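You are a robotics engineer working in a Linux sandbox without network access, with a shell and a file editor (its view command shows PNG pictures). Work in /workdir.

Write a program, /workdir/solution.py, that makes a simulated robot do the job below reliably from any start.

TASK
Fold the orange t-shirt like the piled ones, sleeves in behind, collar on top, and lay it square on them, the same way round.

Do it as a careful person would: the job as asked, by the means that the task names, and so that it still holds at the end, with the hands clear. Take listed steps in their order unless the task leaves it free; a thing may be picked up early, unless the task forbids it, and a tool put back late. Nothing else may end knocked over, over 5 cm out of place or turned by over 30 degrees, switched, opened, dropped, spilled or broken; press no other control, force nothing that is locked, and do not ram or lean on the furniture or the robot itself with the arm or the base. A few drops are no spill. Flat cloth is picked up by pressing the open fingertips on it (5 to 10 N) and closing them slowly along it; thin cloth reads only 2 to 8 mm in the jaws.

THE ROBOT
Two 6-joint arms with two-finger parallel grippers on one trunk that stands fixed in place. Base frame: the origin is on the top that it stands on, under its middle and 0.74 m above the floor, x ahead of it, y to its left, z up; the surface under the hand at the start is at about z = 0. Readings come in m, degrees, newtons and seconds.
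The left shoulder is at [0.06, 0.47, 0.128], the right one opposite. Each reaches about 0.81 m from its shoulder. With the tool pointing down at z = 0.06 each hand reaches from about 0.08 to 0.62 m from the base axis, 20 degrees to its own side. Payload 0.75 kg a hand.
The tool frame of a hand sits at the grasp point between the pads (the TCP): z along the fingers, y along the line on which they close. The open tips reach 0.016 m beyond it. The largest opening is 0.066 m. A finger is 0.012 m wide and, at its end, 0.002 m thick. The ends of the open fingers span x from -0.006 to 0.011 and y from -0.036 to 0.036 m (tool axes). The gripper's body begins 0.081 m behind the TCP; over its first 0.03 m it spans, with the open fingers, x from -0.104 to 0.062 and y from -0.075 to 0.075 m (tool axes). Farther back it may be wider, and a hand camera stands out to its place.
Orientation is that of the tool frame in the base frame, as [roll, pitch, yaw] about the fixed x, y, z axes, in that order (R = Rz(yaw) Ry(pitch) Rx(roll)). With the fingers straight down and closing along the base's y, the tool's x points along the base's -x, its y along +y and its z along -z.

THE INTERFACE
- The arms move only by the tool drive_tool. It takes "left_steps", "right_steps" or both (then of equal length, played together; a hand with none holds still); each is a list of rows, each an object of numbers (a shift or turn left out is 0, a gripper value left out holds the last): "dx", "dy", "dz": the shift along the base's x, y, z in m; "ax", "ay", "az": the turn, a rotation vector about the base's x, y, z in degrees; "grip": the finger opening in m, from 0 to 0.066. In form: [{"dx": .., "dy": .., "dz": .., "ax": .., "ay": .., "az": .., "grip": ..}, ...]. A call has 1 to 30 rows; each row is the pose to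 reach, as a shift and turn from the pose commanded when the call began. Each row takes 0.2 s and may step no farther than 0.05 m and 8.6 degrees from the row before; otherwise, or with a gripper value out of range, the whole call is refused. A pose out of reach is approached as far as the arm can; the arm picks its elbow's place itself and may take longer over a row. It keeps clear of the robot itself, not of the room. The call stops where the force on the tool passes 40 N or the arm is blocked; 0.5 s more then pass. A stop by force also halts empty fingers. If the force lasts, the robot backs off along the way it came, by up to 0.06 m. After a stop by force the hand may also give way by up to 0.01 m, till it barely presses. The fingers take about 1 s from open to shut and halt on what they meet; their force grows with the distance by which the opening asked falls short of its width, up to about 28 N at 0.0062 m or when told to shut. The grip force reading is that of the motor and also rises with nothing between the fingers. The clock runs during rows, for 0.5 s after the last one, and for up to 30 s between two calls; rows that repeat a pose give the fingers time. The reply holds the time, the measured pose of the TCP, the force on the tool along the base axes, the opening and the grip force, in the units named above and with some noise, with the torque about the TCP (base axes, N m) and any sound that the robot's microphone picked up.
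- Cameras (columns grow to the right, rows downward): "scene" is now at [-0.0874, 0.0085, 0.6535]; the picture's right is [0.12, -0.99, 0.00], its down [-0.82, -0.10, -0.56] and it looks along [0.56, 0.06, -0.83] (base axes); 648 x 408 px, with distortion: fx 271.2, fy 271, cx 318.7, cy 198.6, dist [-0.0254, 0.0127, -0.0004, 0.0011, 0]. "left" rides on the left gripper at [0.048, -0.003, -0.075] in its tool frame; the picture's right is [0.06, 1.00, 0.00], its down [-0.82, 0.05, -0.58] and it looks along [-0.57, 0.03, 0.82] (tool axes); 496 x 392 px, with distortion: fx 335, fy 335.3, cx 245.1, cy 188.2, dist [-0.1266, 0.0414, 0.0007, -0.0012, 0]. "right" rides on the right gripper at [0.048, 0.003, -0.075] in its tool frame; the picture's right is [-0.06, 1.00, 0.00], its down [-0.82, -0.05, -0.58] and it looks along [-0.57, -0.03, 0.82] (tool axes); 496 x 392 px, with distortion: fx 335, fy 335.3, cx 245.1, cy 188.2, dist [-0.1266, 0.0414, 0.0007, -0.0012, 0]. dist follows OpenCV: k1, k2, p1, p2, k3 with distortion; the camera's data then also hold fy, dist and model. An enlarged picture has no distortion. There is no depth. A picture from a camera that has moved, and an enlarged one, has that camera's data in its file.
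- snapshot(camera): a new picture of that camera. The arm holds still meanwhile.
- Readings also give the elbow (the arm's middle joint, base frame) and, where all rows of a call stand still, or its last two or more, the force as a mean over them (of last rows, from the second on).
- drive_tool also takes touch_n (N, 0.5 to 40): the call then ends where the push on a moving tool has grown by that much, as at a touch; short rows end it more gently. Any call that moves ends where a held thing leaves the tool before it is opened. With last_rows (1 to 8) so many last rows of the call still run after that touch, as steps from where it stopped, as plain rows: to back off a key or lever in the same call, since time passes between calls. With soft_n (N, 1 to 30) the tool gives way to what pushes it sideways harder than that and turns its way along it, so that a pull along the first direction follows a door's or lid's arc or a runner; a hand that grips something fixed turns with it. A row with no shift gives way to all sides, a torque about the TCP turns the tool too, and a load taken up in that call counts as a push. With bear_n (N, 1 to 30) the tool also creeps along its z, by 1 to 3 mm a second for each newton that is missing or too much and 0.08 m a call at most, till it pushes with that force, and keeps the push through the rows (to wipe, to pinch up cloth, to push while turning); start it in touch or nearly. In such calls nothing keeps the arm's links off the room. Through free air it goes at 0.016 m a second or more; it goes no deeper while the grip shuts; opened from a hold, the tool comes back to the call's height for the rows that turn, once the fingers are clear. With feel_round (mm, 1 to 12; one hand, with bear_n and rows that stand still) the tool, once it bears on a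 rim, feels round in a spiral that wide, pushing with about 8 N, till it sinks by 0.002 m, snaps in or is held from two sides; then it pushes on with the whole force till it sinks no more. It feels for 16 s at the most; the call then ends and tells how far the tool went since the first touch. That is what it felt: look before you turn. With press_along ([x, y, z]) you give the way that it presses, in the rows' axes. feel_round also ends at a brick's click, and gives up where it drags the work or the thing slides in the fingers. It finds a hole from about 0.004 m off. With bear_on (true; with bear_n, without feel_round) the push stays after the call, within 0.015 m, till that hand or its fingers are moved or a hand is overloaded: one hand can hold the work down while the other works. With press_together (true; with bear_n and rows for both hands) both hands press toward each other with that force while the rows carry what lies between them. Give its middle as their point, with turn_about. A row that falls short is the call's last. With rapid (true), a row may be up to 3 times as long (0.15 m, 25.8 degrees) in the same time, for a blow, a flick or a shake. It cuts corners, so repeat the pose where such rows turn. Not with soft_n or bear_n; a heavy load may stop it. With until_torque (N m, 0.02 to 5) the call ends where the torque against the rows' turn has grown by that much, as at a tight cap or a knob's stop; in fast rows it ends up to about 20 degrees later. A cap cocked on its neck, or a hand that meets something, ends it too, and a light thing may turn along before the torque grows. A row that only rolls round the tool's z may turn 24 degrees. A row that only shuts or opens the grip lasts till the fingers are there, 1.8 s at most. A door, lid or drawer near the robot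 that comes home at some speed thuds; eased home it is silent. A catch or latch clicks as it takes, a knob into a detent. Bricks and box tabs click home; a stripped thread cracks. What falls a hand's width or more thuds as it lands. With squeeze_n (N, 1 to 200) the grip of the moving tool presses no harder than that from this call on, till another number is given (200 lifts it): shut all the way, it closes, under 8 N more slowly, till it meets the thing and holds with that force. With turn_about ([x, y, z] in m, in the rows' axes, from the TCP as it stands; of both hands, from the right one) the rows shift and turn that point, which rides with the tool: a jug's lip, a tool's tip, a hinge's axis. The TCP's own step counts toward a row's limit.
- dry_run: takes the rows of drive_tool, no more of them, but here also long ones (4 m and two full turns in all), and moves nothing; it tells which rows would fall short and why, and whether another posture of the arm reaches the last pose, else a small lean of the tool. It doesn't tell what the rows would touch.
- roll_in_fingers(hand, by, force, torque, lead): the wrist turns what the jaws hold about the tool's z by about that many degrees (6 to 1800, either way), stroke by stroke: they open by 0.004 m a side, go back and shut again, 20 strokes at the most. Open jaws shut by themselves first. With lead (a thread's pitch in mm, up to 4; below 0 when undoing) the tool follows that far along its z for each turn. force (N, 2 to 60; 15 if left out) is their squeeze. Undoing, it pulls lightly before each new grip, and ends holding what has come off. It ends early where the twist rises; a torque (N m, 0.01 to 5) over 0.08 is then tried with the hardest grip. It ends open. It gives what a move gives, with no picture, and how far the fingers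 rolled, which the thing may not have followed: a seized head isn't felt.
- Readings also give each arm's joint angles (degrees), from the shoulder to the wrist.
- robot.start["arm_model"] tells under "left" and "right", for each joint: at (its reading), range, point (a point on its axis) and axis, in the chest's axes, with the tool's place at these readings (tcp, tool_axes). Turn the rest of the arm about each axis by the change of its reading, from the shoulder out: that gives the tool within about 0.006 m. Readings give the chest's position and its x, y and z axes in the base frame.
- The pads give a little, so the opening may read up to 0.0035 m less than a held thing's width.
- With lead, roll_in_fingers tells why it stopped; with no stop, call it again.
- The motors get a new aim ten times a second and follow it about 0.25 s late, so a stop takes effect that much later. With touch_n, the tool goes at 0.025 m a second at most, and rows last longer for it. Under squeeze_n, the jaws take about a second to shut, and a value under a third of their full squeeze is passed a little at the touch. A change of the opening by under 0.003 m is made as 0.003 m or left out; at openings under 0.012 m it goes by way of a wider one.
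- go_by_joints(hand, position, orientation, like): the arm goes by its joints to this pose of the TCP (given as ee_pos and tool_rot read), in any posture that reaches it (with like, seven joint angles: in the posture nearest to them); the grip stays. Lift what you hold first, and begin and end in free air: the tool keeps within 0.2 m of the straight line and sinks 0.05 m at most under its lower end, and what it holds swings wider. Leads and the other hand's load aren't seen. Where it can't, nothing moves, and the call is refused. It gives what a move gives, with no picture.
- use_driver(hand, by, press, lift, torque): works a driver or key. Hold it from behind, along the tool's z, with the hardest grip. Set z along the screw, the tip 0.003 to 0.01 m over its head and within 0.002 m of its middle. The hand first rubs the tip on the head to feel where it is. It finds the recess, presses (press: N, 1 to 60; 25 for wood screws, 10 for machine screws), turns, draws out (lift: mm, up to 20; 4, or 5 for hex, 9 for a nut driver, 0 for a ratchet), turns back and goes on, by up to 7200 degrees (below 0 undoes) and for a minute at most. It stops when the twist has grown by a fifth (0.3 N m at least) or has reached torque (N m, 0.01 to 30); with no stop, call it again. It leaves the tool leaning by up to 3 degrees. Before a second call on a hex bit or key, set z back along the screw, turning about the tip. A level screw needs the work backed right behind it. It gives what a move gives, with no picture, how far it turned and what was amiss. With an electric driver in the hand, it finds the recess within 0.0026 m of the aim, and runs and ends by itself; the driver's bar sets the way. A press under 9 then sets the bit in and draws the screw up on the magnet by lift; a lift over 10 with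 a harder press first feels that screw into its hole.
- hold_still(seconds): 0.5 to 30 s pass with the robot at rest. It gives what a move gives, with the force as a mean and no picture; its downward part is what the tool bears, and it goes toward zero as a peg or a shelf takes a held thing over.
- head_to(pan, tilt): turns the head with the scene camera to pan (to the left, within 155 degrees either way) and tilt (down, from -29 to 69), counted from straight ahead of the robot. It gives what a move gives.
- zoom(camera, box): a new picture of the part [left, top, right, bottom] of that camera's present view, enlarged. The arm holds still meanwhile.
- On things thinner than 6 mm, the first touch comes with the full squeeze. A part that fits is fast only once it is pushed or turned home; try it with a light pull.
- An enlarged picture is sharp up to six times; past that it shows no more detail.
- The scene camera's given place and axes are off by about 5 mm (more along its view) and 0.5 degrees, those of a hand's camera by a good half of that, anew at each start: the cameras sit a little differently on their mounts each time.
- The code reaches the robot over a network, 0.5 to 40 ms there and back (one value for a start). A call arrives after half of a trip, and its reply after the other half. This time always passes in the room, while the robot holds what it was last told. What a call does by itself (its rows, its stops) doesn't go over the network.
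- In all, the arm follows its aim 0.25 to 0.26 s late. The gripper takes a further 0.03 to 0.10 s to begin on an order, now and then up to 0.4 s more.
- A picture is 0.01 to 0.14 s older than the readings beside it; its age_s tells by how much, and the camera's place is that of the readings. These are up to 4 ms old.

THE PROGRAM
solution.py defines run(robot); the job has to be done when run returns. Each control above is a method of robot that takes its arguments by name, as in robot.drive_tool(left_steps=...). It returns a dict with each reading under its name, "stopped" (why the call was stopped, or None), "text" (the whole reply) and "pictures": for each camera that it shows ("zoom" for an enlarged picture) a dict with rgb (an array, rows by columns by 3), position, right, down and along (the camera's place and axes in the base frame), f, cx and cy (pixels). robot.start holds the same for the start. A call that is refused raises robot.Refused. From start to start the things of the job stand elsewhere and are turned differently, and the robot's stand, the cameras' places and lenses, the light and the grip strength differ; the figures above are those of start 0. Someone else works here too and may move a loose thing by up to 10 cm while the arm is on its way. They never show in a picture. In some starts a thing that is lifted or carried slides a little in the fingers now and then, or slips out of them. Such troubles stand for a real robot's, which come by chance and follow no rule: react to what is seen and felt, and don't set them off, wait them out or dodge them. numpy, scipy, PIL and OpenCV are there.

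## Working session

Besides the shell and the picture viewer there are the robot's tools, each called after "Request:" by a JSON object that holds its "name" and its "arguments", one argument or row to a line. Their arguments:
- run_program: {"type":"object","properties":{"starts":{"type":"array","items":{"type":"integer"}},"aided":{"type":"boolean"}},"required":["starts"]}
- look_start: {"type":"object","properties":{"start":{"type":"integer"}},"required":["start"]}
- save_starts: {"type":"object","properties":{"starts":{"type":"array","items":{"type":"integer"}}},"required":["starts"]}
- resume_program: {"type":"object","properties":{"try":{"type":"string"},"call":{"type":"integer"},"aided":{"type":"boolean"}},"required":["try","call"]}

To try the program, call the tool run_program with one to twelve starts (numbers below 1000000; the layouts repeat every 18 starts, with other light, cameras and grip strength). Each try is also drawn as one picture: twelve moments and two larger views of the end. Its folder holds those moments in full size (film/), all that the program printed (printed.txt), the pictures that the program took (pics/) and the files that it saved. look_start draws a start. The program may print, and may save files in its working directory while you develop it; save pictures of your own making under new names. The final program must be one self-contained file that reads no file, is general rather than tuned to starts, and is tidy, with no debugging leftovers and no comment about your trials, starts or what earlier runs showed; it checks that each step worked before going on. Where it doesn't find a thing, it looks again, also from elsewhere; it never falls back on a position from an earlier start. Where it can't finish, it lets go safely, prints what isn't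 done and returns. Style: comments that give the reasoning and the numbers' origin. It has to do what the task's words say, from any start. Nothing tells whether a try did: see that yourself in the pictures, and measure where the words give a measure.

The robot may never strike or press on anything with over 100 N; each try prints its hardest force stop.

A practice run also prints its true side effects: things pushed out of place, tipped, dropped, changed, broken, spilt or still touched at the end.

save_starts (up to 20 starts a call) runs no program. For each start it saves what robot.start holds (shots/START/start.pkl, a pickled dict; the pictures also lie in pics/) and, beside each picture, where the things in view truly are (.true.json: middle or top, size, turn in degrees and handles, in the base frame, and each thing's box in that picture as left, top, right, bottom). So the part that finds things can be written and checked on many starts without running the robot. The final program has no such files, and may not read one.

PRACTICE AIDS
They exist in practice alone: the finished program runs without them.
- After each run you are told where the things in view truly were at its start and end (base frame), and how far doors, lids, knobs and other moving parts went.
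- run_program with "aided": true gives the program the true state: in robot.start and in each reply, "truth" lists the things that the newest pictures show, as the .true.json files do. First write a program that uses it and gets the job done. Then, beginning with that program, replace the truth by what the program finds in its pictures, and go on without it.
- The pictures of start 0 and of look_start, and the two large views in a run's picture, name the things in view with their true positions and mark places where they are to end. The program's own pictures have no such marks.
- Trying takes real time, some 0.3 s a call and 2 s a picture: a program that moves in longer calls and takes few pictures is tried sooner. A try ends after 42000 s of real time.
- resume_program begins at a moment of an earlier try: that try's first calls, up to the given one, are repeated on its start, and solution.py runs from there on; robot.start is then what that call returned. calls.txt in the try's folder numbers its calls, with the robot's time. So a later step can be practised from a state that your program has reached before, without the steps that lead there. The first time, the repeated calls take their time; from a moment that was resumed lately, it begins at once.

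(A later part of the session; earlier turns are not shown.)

View /workdir/view/s1.png

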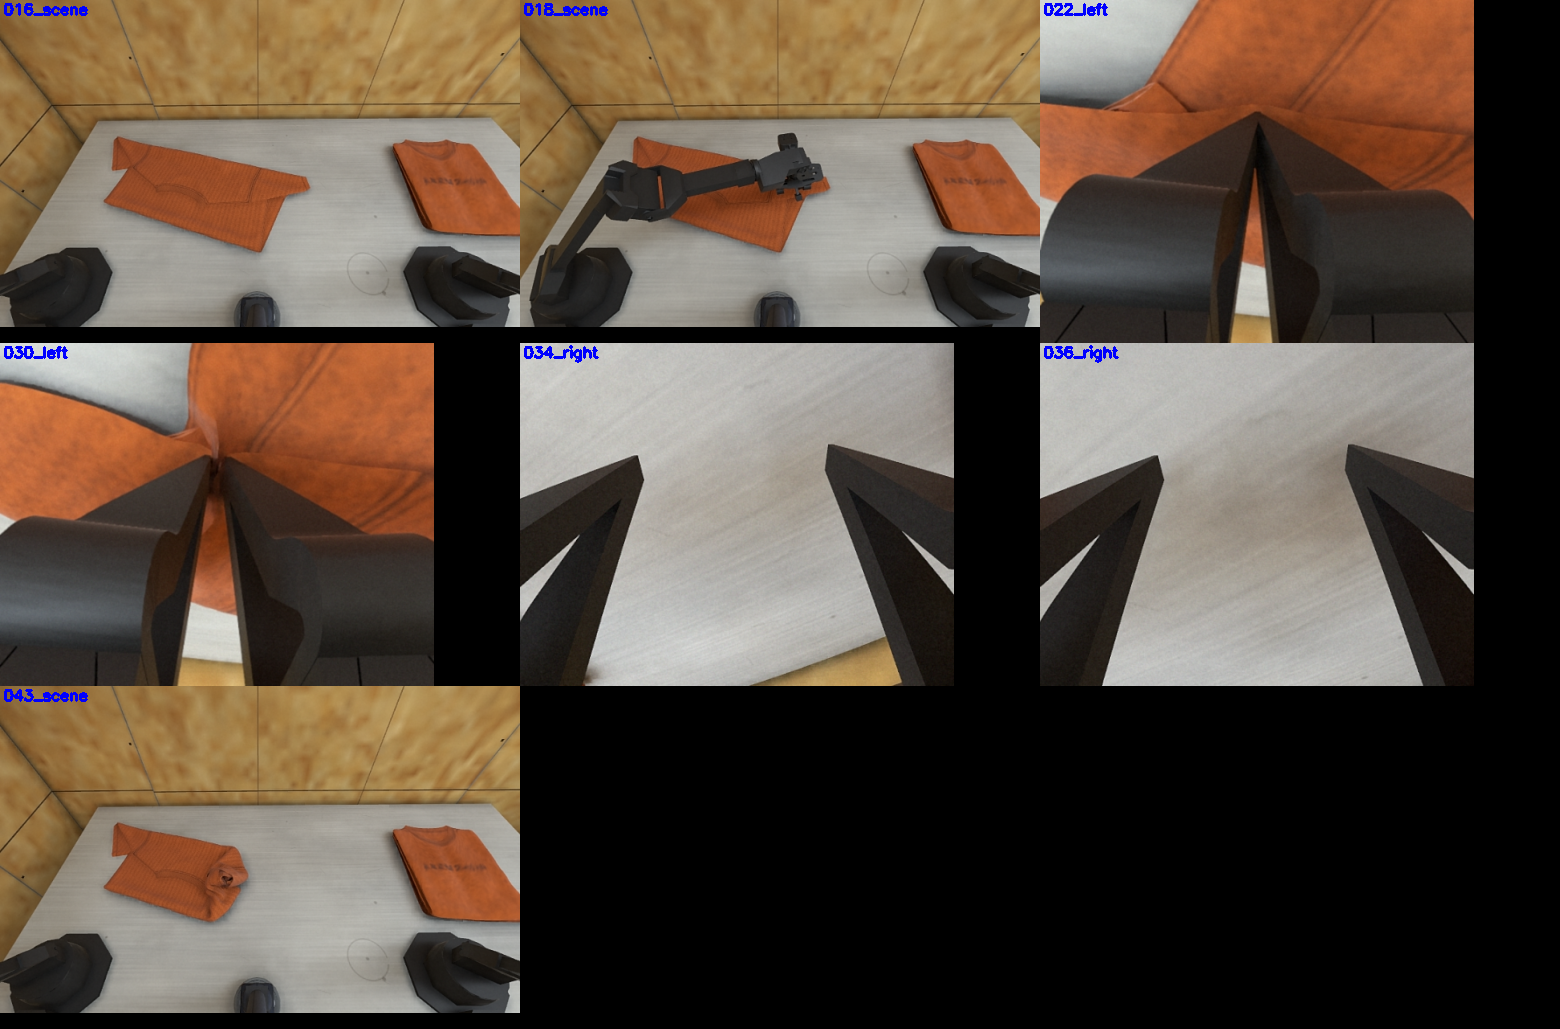

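View /workdir/view/s.png

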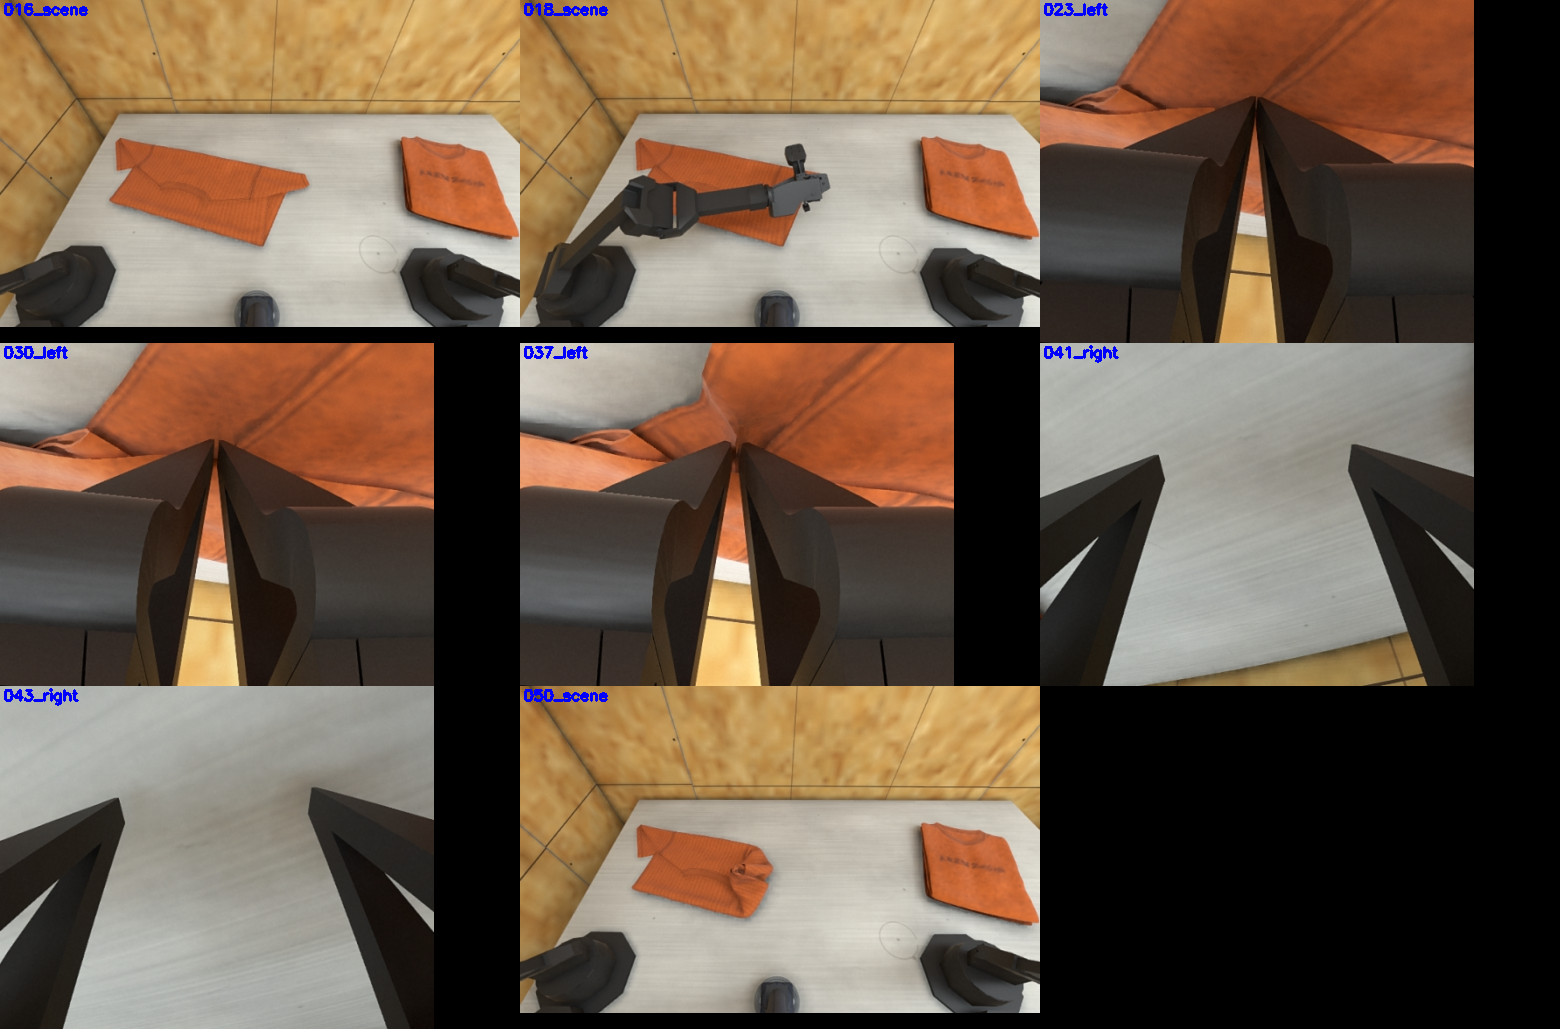

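```bash
cd /workdir; python dev/ph.py 014 18,19,21,22,29,31 500 'first_side.carry' scene - 0,1,2; for s in 19 29 31; do echo == $s; sed -n '/PLACED/,$p' runs/014_start$s/log.txt | grep -v '^ *[0-9]*   \[' | grep -v park | cut -c1-210 | head -48; done
```

```text
== 19
PLACED pile Frame([ 0.402 -0.149], 12.1) []
   top_z 0.076 neck [0.168, 0.029] corners [[0.145, 0.158], [-0.168, 0.133], [-0.167, -0.151], [0.145, -0.168]] own [[0.14, 0.077], [0.127, -0.13], [0.099, -0.149], [0.08, 0.1]]
229 placed.placed          t=293.4 (6062s) R [ 426 -351  316] Fz -2.2 w 65.9/0 
232 placed.placed          t=299.3 (6077s) L [346 116 212] Fz -1.6 w 65.9/0 
pile Frame([ 0.407 -0.135], 16.3) 0.84 top Frame([ 0.402 -0.155], 10.2) []
  shove left -0.26999999999999996 2.0 to Frame([ 0.422 -0.204], 8.2)
237 move_pile.shove        t=306.8 (6099s) L [434  73 154] Fz -1.2 w 65.9/0 
240 move_pile.shove        t=308.3 (6106s) L [435  70  26] Fz 0.6 w 65.9/0 
241 shove.bear             t=309.8 (6110s) L [436  70  18] Fz 12.5 w 65.4/0 
242 shove.bear             t=311.0 (6113s) L [436  70  18] Fz 3.9 w 65.8/0 
243 move_pile.shove        t=313.1 (6204s) L [490 -41  18] Fz 4.3 w 65.8/0 
244 move_pile.shove        t=314.5 (6280s) L [478 -14 122] Fz -1.7 w 65.9/0 
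pile Frame([ 0.412 -0.174], 6.0) 0.89 top Frame([ 0.401 -0.192], 1.5) []
  shove left -0.16499999999999987 1.8 to Frame([ 0.414 -0.209], 2.4)
248 move_pile.shove        t=322.9 (6308s) L [465  31 146] Fz -1.3 w 65.9/0 
251 move_pile.shove        t=324.4 (6316s) L [467  23  25] Fz 0.0 w 65.9/0 
252 shove.bear             t=326.0 (6321s) L [469  22  18] Fz 9.4 w 65.4/0 
253 move_pile.shove        t=328.2 (6400s) L [489 -56  17] Fz 7.3 w 65.8/0 
254 move_pile.shove        t=329.6 (6461s) L [480 -26 122] Fz -1.0 w 65.9/0 
pile Frame([ 0.413 -0.184], 2.6) 0.88 top Frame([ 0.4   -0.201], -1.4) []
  shove left -0.14999999999999986 1.6 to Frame([ 0.413 -0.224], -1.0)
258 move_pile.shove        t=338.1 (6488s) L [469  21 147] Fz -1.0 w 65.9/0 
261 move_pile.shove        t=339.6 (6494s) L [470  10  22] Fz 0.9 w 65.9/0 
262 shove.bear             t=341.2 (6499s) L [472   8  18] Fz 13.6 w 65.0/0 
263 shove.bear             t=342.3 (6502s) L [472   8  18] Fz 1.5 w 65.9/0 
264 shove.bear             t=343.5 (6505s) L [472   8  18] Fz 5.9 w 65.8/0 
265 move_pile.shove        t=344.8 (6509s) L [481 -12  18] Fz 2.6 w 65.8/0 stopped in row 4 (left hand): the force on the tool passed its limit at 40 N (the readings are from after the stop); the commanded pose
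266 move_pile.shove        t=346.2 (6513s) L [484  22 132] Fz -1.4 w 65.9/0 
pile Frame([ 0.413 -0.184], 2.4) 0.87 top Frame([ 0.4   -0.202], -1.5) []
  shove left -0.23999999999999994 0.8 to Frame([ 0.414 -0.224], 0.6)
270 move_pile.shove        t=354.3 (6534s) L [433  13 151] Fz -0.4 w 65.9/0 
273 move_pile.shove        t=355.9 (6541s) L [438   8  24] Fz -0.2 w 65.9/0 
274 shove.bear             t=357.5 (6545s) L [438   7  18] Fz 13.5 w 65.0/0 
275 shove.bear             t=358.6 (6548s) L [438   7  18] Fz 2.9 w 65.9/0 
276 move_pile.shove        t=360.8 (6612s) L [448 -73  18] Fz 3.6 w 65.9/0 
277 move_pile.shove        t=362.1 (6665s) L [439 -46 123] Fz -1.2 w 65.9/0 
pile Frame([ 0.412 -0.198], 1.5) 0.88 top Frame([ 0.399 -0.216], -3.1) []
  shove left -0.13499999999999984 1.6 to Frame([ 0.412 -0.233], -1.7)
281 move_pile.shove        t=370.7 (6686s) L [472   9 150] Fz -0.5 w 65.9/0 
284 move_pile.shove        t=372.2 (6692s) L [474  -7  25] Fz 0.1 w 65.9/0 
285 shove.bear             t=373.8 (6696s) L [475  -8  18] Fz 8.3 w 65.4/0 
286 move_pile.shove        t=375.6 (6701s) L [490 -46  18] Fz 0.0 w 65.8/0 stopped in row 7 (left hand): the force on the tool passed its limit at 40 N (the readings are from after the stop); the commanded pose
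287 move_pile.shove        t=376.9 (6705s) L [492 -12 132] Fz -1.3 w 65.9/0 
pile Frame([ 0.412 -0.198], 1.5) 0.88 top Frame([ 0.399 -0.216], -3.0) []
  shove left -0.13499999999999984 1.6 to Frame([ 0.412 -0.233], -1.7)
291 move_pile.shove        t=385.4 (6728s) L [473   6 147] Fz -1.6 w 65.9/0 
294 move_pile.shove        t=386.9 (6734s) L [475  -3  22] Fz -0.4 w 65.9/0 
295 shove.bear             t=388.5 (6738s) L [478  -4  18] Fz 11.6 w 65.0/0 
== 29
PLACED pile Frame([ 0.446 -0.146], 19.7) []
   top_z 0.077 neck [0.17, -0.022] corners [[0.158, 0.131], [-0.172, 0.127], [-0.192, -0.141], [0.138, -0.168]] own [[0.143, 0.109], [0.103, -0.118], [0.059, -0.124], [0.08, 0.041]]
212 placed.placed          t=272.6 (6009s) R [ 493 -344  312] Fz -3.2 w 65.7/0 
215 placed.placed          t=278.7 (6025s) L [355 113 212] Fz -1.7 w 66.1/0 
pile Frame([ 0.444 -0.138], 22.9) 0.8 top Frame([ 0.46  -0.155], 17.1) []
  shove left -0.26999999999999996 1.6 to Frame([ 0.468 -0.204], 16.4)
220 move_pile.shove        t=286.2 (6044s) L [426  66 152] Fz -1.4 w 66.1/0 
223 move_pile.shove        t=287.7 (6049s) L [433  61  26] Fz 0.5 w 66.1/0 
224 shove.bear             t=289.3 (6053s) L [434  61  17] Fz 14.2 w 65.4/0 
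225 shove.bear             t=290.4 (6056s) L [433  61  17] Fz 3.9 w 65.7/0 
226 move_pile.shove        t=292.6 (6142s) L [500 -35  18] Fz 3.2 w 65.7/0 
227 move_pile.shove        t=293.9 (6208s) L [479 -12 123] Fz -1.9 w 66.1/0 
pile Frame([ 0.455 -0.186], 12.1) 0.81 top Frame([ 0.467 -0.203], 6.6) []
  shove left -0.22499999999999992 0.8 to Frame([ 0.462 -0.22 ], 10.5)
231 move_pile.shove        t=302.3 (6232s) L [441  14 151] Fz -0.6 w 66.1/0 
234 move_pile.shove        t=303.8 (6238s) L [444   8  26] Fz 0.7 w 66.1/0 
235 shove.bear             t=305.3 (6243s) L [446   8  17] Fz 12.1 w 65.4/0 
236 shove.bear             t=306.4 (6246s) L [446   8  17] Fz 7.4 w 65.7/0 
237 move_pile.shove        t=308.8 (6346s) L [469 -68  19] Fz 5.0 w 65.7/0 
238 move_pile.shove        t=310.1 (6409s) L [454 -38 121] Fz -1.9 w 66.1/0 
pile Frame([ 0.458 -0.211], 12.1) 0.87 top Frame([ 0.47 -0.23], 5.5) []
  shove left -0.23999999999999994 1.0 to Frame([ 0.466 -0.25 ], 9.8)
242 move_pile.shove        t=318.7 (6434s) L [456  -9 147] Fz -0.4 w 66.1/0 
245 move_pile.shove        t=320.2 (6440s) L [457 -14  27] Fz 0.5 w 66.1/0 
246 shove.bear             t=321.7 (6444s) L [458 -15  18] Fz 8.4 w 65.4/0 
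247 move_pile.shove        t=323.0 (6448s) L [471 -37  18] Fz 1.9 w 65.7/0 stopped in row 4 (left hand): the force on the tool passed its limit at 40 N (the readings are from after the stop); the commanded pose
248 move_pile.shove        t=324.4 (6451s) L [464  -5 133] Fz -0.3 w 66.1/0 
pile Frame([ 0.458 -0.212], 10.5) 0.82 top Frame([ 0.47 -0.23], 5.8) []
  shove left -0.2099999999999999 0.8 to Frame([ 0.465 -0.251], 8.7)
252 move_pile.shove        t=332.9 (6475s) L [451 -10 148] Fz -0.8 w 66.1/0 
255 move_pile.shove        t=334.4 (6481s) L [452 -16  21] Fz -0.1 w 66.1/0 
256 shove.bear             t=335.9 (6485s) L [455 -19  17] Fz 7.4 w 65.7/0 
257 move_pile.shove        t=337.3 (6490s) L [469 -46  18] Fz 1.9 w 65.7/0 stopped in row 5 (left hand): the force on the tool passed its limit at 40 N (the readings are from after the stop); the commanded pose
258 move_pile.shove        t=338.6 (6493s) L [464 -13 132] Fz -1.2 w 66.1/0 
pile Frame([ 0.458 -0.21 ], 11.9) 0.84 top Frame([ 0.471 -0.229], 6.0) []
  shove left -0.23999999999999994 0.8 to Frame([ 0.466 -0.25 ], 10.1)
262 move_pile.shove        t=347.2 (6514s) L [447  -6 149] Fz -1.0 w 66.1/0 
265 move_pile.shove        t=348.6 (6520s) L [450 -16  26] Fz 0.7 w 66.1/0 
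266 shove.bear             t=350.2 (6524s) L [452 -18  17] Fz 7.8 w 65.7/0 
267 move_pile.shove        t=351.4 (6528s) L [461 -32  18] Fz 2.6 w 65.7/0 stopped in row 4 (left hand): the force on the tool passed its limit at 40 N (the readings are from after the stop); the commanded pose
268 move_pile.shove        t=352.7 (6531s) L [454   1 134] Fz -1.6 w 66.1/0 
pile Frame([ 0.458 -0.21 ], 11.4) 0.84 top Frame([ 0.471 -0.23 ], 5.8) []
  shove left -0.25499999999999995 0.8 to Frame([ 0.465 -0.245], 9.8)
272 move_pile.shove        t=361.1 (6554s) L [448  -9 149] Fz -1.5 w 66.1/0 
275 move_pile.shove        t=362.6 (6560s) L [450 -15  26] Fz 0.7 w 66.1/0 
276 shove.bear             t=364.1 (6564s) L [451 -16  17] Fz 13.2 w 65.4/0 
277 shove.bear             t=365.2 (6566s) L [451 -16  17] Fz 3.9 w 65.7/0 
278 move_pile.shove        t=366.8 (6570s) L [468 -55  18] Fz 2.4 w 65.7/0 stopped in row 5 (left hand): the force on the tool passed its limit at 40 N (the readings are from after the stop); the commanded pose
== 31
PLACED pile Frame([ 0.395 -0.154], 4.5) []
   top_z 0.079 neck [0.177, 0.022] corners [[0.162, 0.156], [-0.174, 0.142], [-0.174, -0.116], [0.145, -0.156]] own [[0.119, 0.06], [0.109, -0.078], [0.097, -0.1], [0.084, 0.086]]
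219 placed.placed          t=281.9 (6687s) R [ 390 -357  317] Fz -1.6 w 65.8/0 
222 placed.placed          t=287.8 (6704s) L [374 117 210] Fz -1.6 w 65.9/0 
pile Frame([ 0.393 -0.137], 5.1) 0.86 top Frame([ 0.403 -0.15 ], 2.6) []
  shove left -0.22499999999999992 0.8 to Frame([ 0.398 -0.232], 0.8)
227 move_pile.shove        t=295.5 (6727s) L [406  58 151] Fz -1.5 w 65.9/0 
230 move_pile.shove        t=297.0 (6733s) L [407  56  28] Fz -0.1 w 65.9/0 
231 shove.bear             t=298.6 (6737s) L [408  56  16] Fz 7.9 w 65.6/0 
232 move_pile.shove        t=300.7 (6810s) L [437 -74  14] Fz 4.7 w 65.6/0 
233 move_pile.shove        t=302.1 (6878s) L [422 -52 122] Fz -1.5 w 65.9/0 
pile Frame([ 0.398 -0.21 ], 0.8) 0.87 top Frame([ 0.407 -0.22 ], -1.3) []
  shove right -0.22499999999999992 0.4 to Frame([ 0.391 -0.435], -4.3)
237 move_pile.shove        t=310.5 (6905s) R [404 -25 152] Fz -1.7 w 65.8/0 
240 move_pile.shove        t=312.0 (6912s) R [410 -26  27] Fz 0.7 w 65.8/0 
241 shove.bear             t=313.5 (6917s) R [411 -26  16] Fz 11.0 w 65.9/1 
242 shove.bear             t=314.7 (6920s) R [411 -26  16] Fz 3.8 w 65.6/0 
243 move_pile.shove        t=318.8 (7065s) R [ 408 -278   18] Fz 3.7 w 65.8/0 
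244 move_pile.shove        t=320.2 (7125s) R [ 415 -261  135] Fz -1.5 w 65.8/0 
pile Frame([ 0.421 -0.421], 4.6) 0.9 top Frame([ 0.43 -0.42], 3.9) [([0.417, -0.428], 5.0), ([0.429, -0.419], 2.0)]
  shove right -0.14999999999999986 2.2 to Frame([ 0.408 -0.569], -14.3)
248 move_pile.shove        t=328.0 (7151s) R [ 495 -226  154] Fz -1.6 w 65.8/0 
251 move_pile.shove        t=329.5 (7158s) R [ 502 -223   27] Fz 1.4 w 65.8/0 
252 shove.bear             t=331.1 (7162s) R [ 501 -222   19] Fz 13.5 w 65.9/1 
253 shove.bear             t=332.2 (7166s) R [ 501 -222   19] Fz 3.8 w 65.4/0 
254 move_pile.shove        t=335.5 (7309s) R [ 534 -453   19] Fz 3.8 w 65.4/0 
255 move_pile.shove        t=336.9 (7360s) R [ 542 -424  136] Fz -1.3 w 65.8/0 
pile Frame([ 0.393 -0.548], -26.9) 0.89 top Frame([ 0.39  -0.557], -28.9) [([0.379, -0.559], -27.0), ([0.389, -0.551], -30.0)]
  shove right 0.06 2.0 to Frame([ 0.417 -0.493], -20.0)
259 move_pile.shove        t=344.4 (7382s) R [ 379 -752  158] Fz -1.0 w 65.8/0 
262 move_pile.shove        t=346.0 (7388s) R [ 383 -758   26] Fz 0.8 w 65.8/0 
263 shove.bear             t=347.6 (7392s) R [ 383 -758   19] Fz 9.7 w 65.9/0 
264 move_pile.shove        t=349.7 (7445s) R [ 436 -670   19] Fz 3.8 w 65.9/1 
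265 move_pile.shove        t=351.1 (7487s) R [ 435 -684  134] Fz -1.1 w 65.8/0 
pile Frame([ 0.397 -0.495], -11.5) 0.91 top Frame([ 0.399 -0.502], -13.6) [([0.386, -0.505], -12.0), ([0.4, -0.506], -17.0)]
  shove right -0.14999999999999986 -1.4 to Frame([ 0.383 -0.644], 0.6)
269 move_pile.shove        t=358.4 (7507s) R [ 365 -299  158] Fz -1.1 w 65.8/0 
272 move_pile.shove        t=360.1 (7514s) R [ 369 -294   26] Fz 1.2 w 65.8/0 
273 shove.bear             t=361.7 (7518s) R [ 369 -294   19] Fz 9.2 w 65.8/0 
274 move_pile.shove        t=364.8 (7610s) R [ 315 -499   18] Fz 4.1 w 65.8/0 
275 move_pile.shove        t=366.2 (7642s) R [ 311 -472  139] Fz -1.4 w 65.8/0 
pile Frame([ 0.424 -0.623], 14.9) 0.81 top Frame([ 0.436 -0.621], 15.9) [([0.419, -0.629], 17.0), ([0.432, -0.622], 12.0)]
  shove right 0.27 -1.0 to Frame([ 0.391 -0.356], -0.5)
279 move_pile.shove        t=374.0 (7664s) R [ 426 -817  152] Fz -1.6 w 65.8/0 
282 move_pile.shove        t=375.5 (7670s) R [ 425 -821   28] Fz 2.1 w 65.8/0 
283 shove.bear             t=377.0 (7675s) R [ 425 -821   17] Fz 9.6 w 65.8/0 
284 move_pile.shove        t=381.2 (7829s) R [ 340 -511   20] Fz 7.3 w 65.6/0 
285 move_pile.shove        t=382.6 (7871s) R [ 336 -531  141] Fz -1.2 w 65.8/0 
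```

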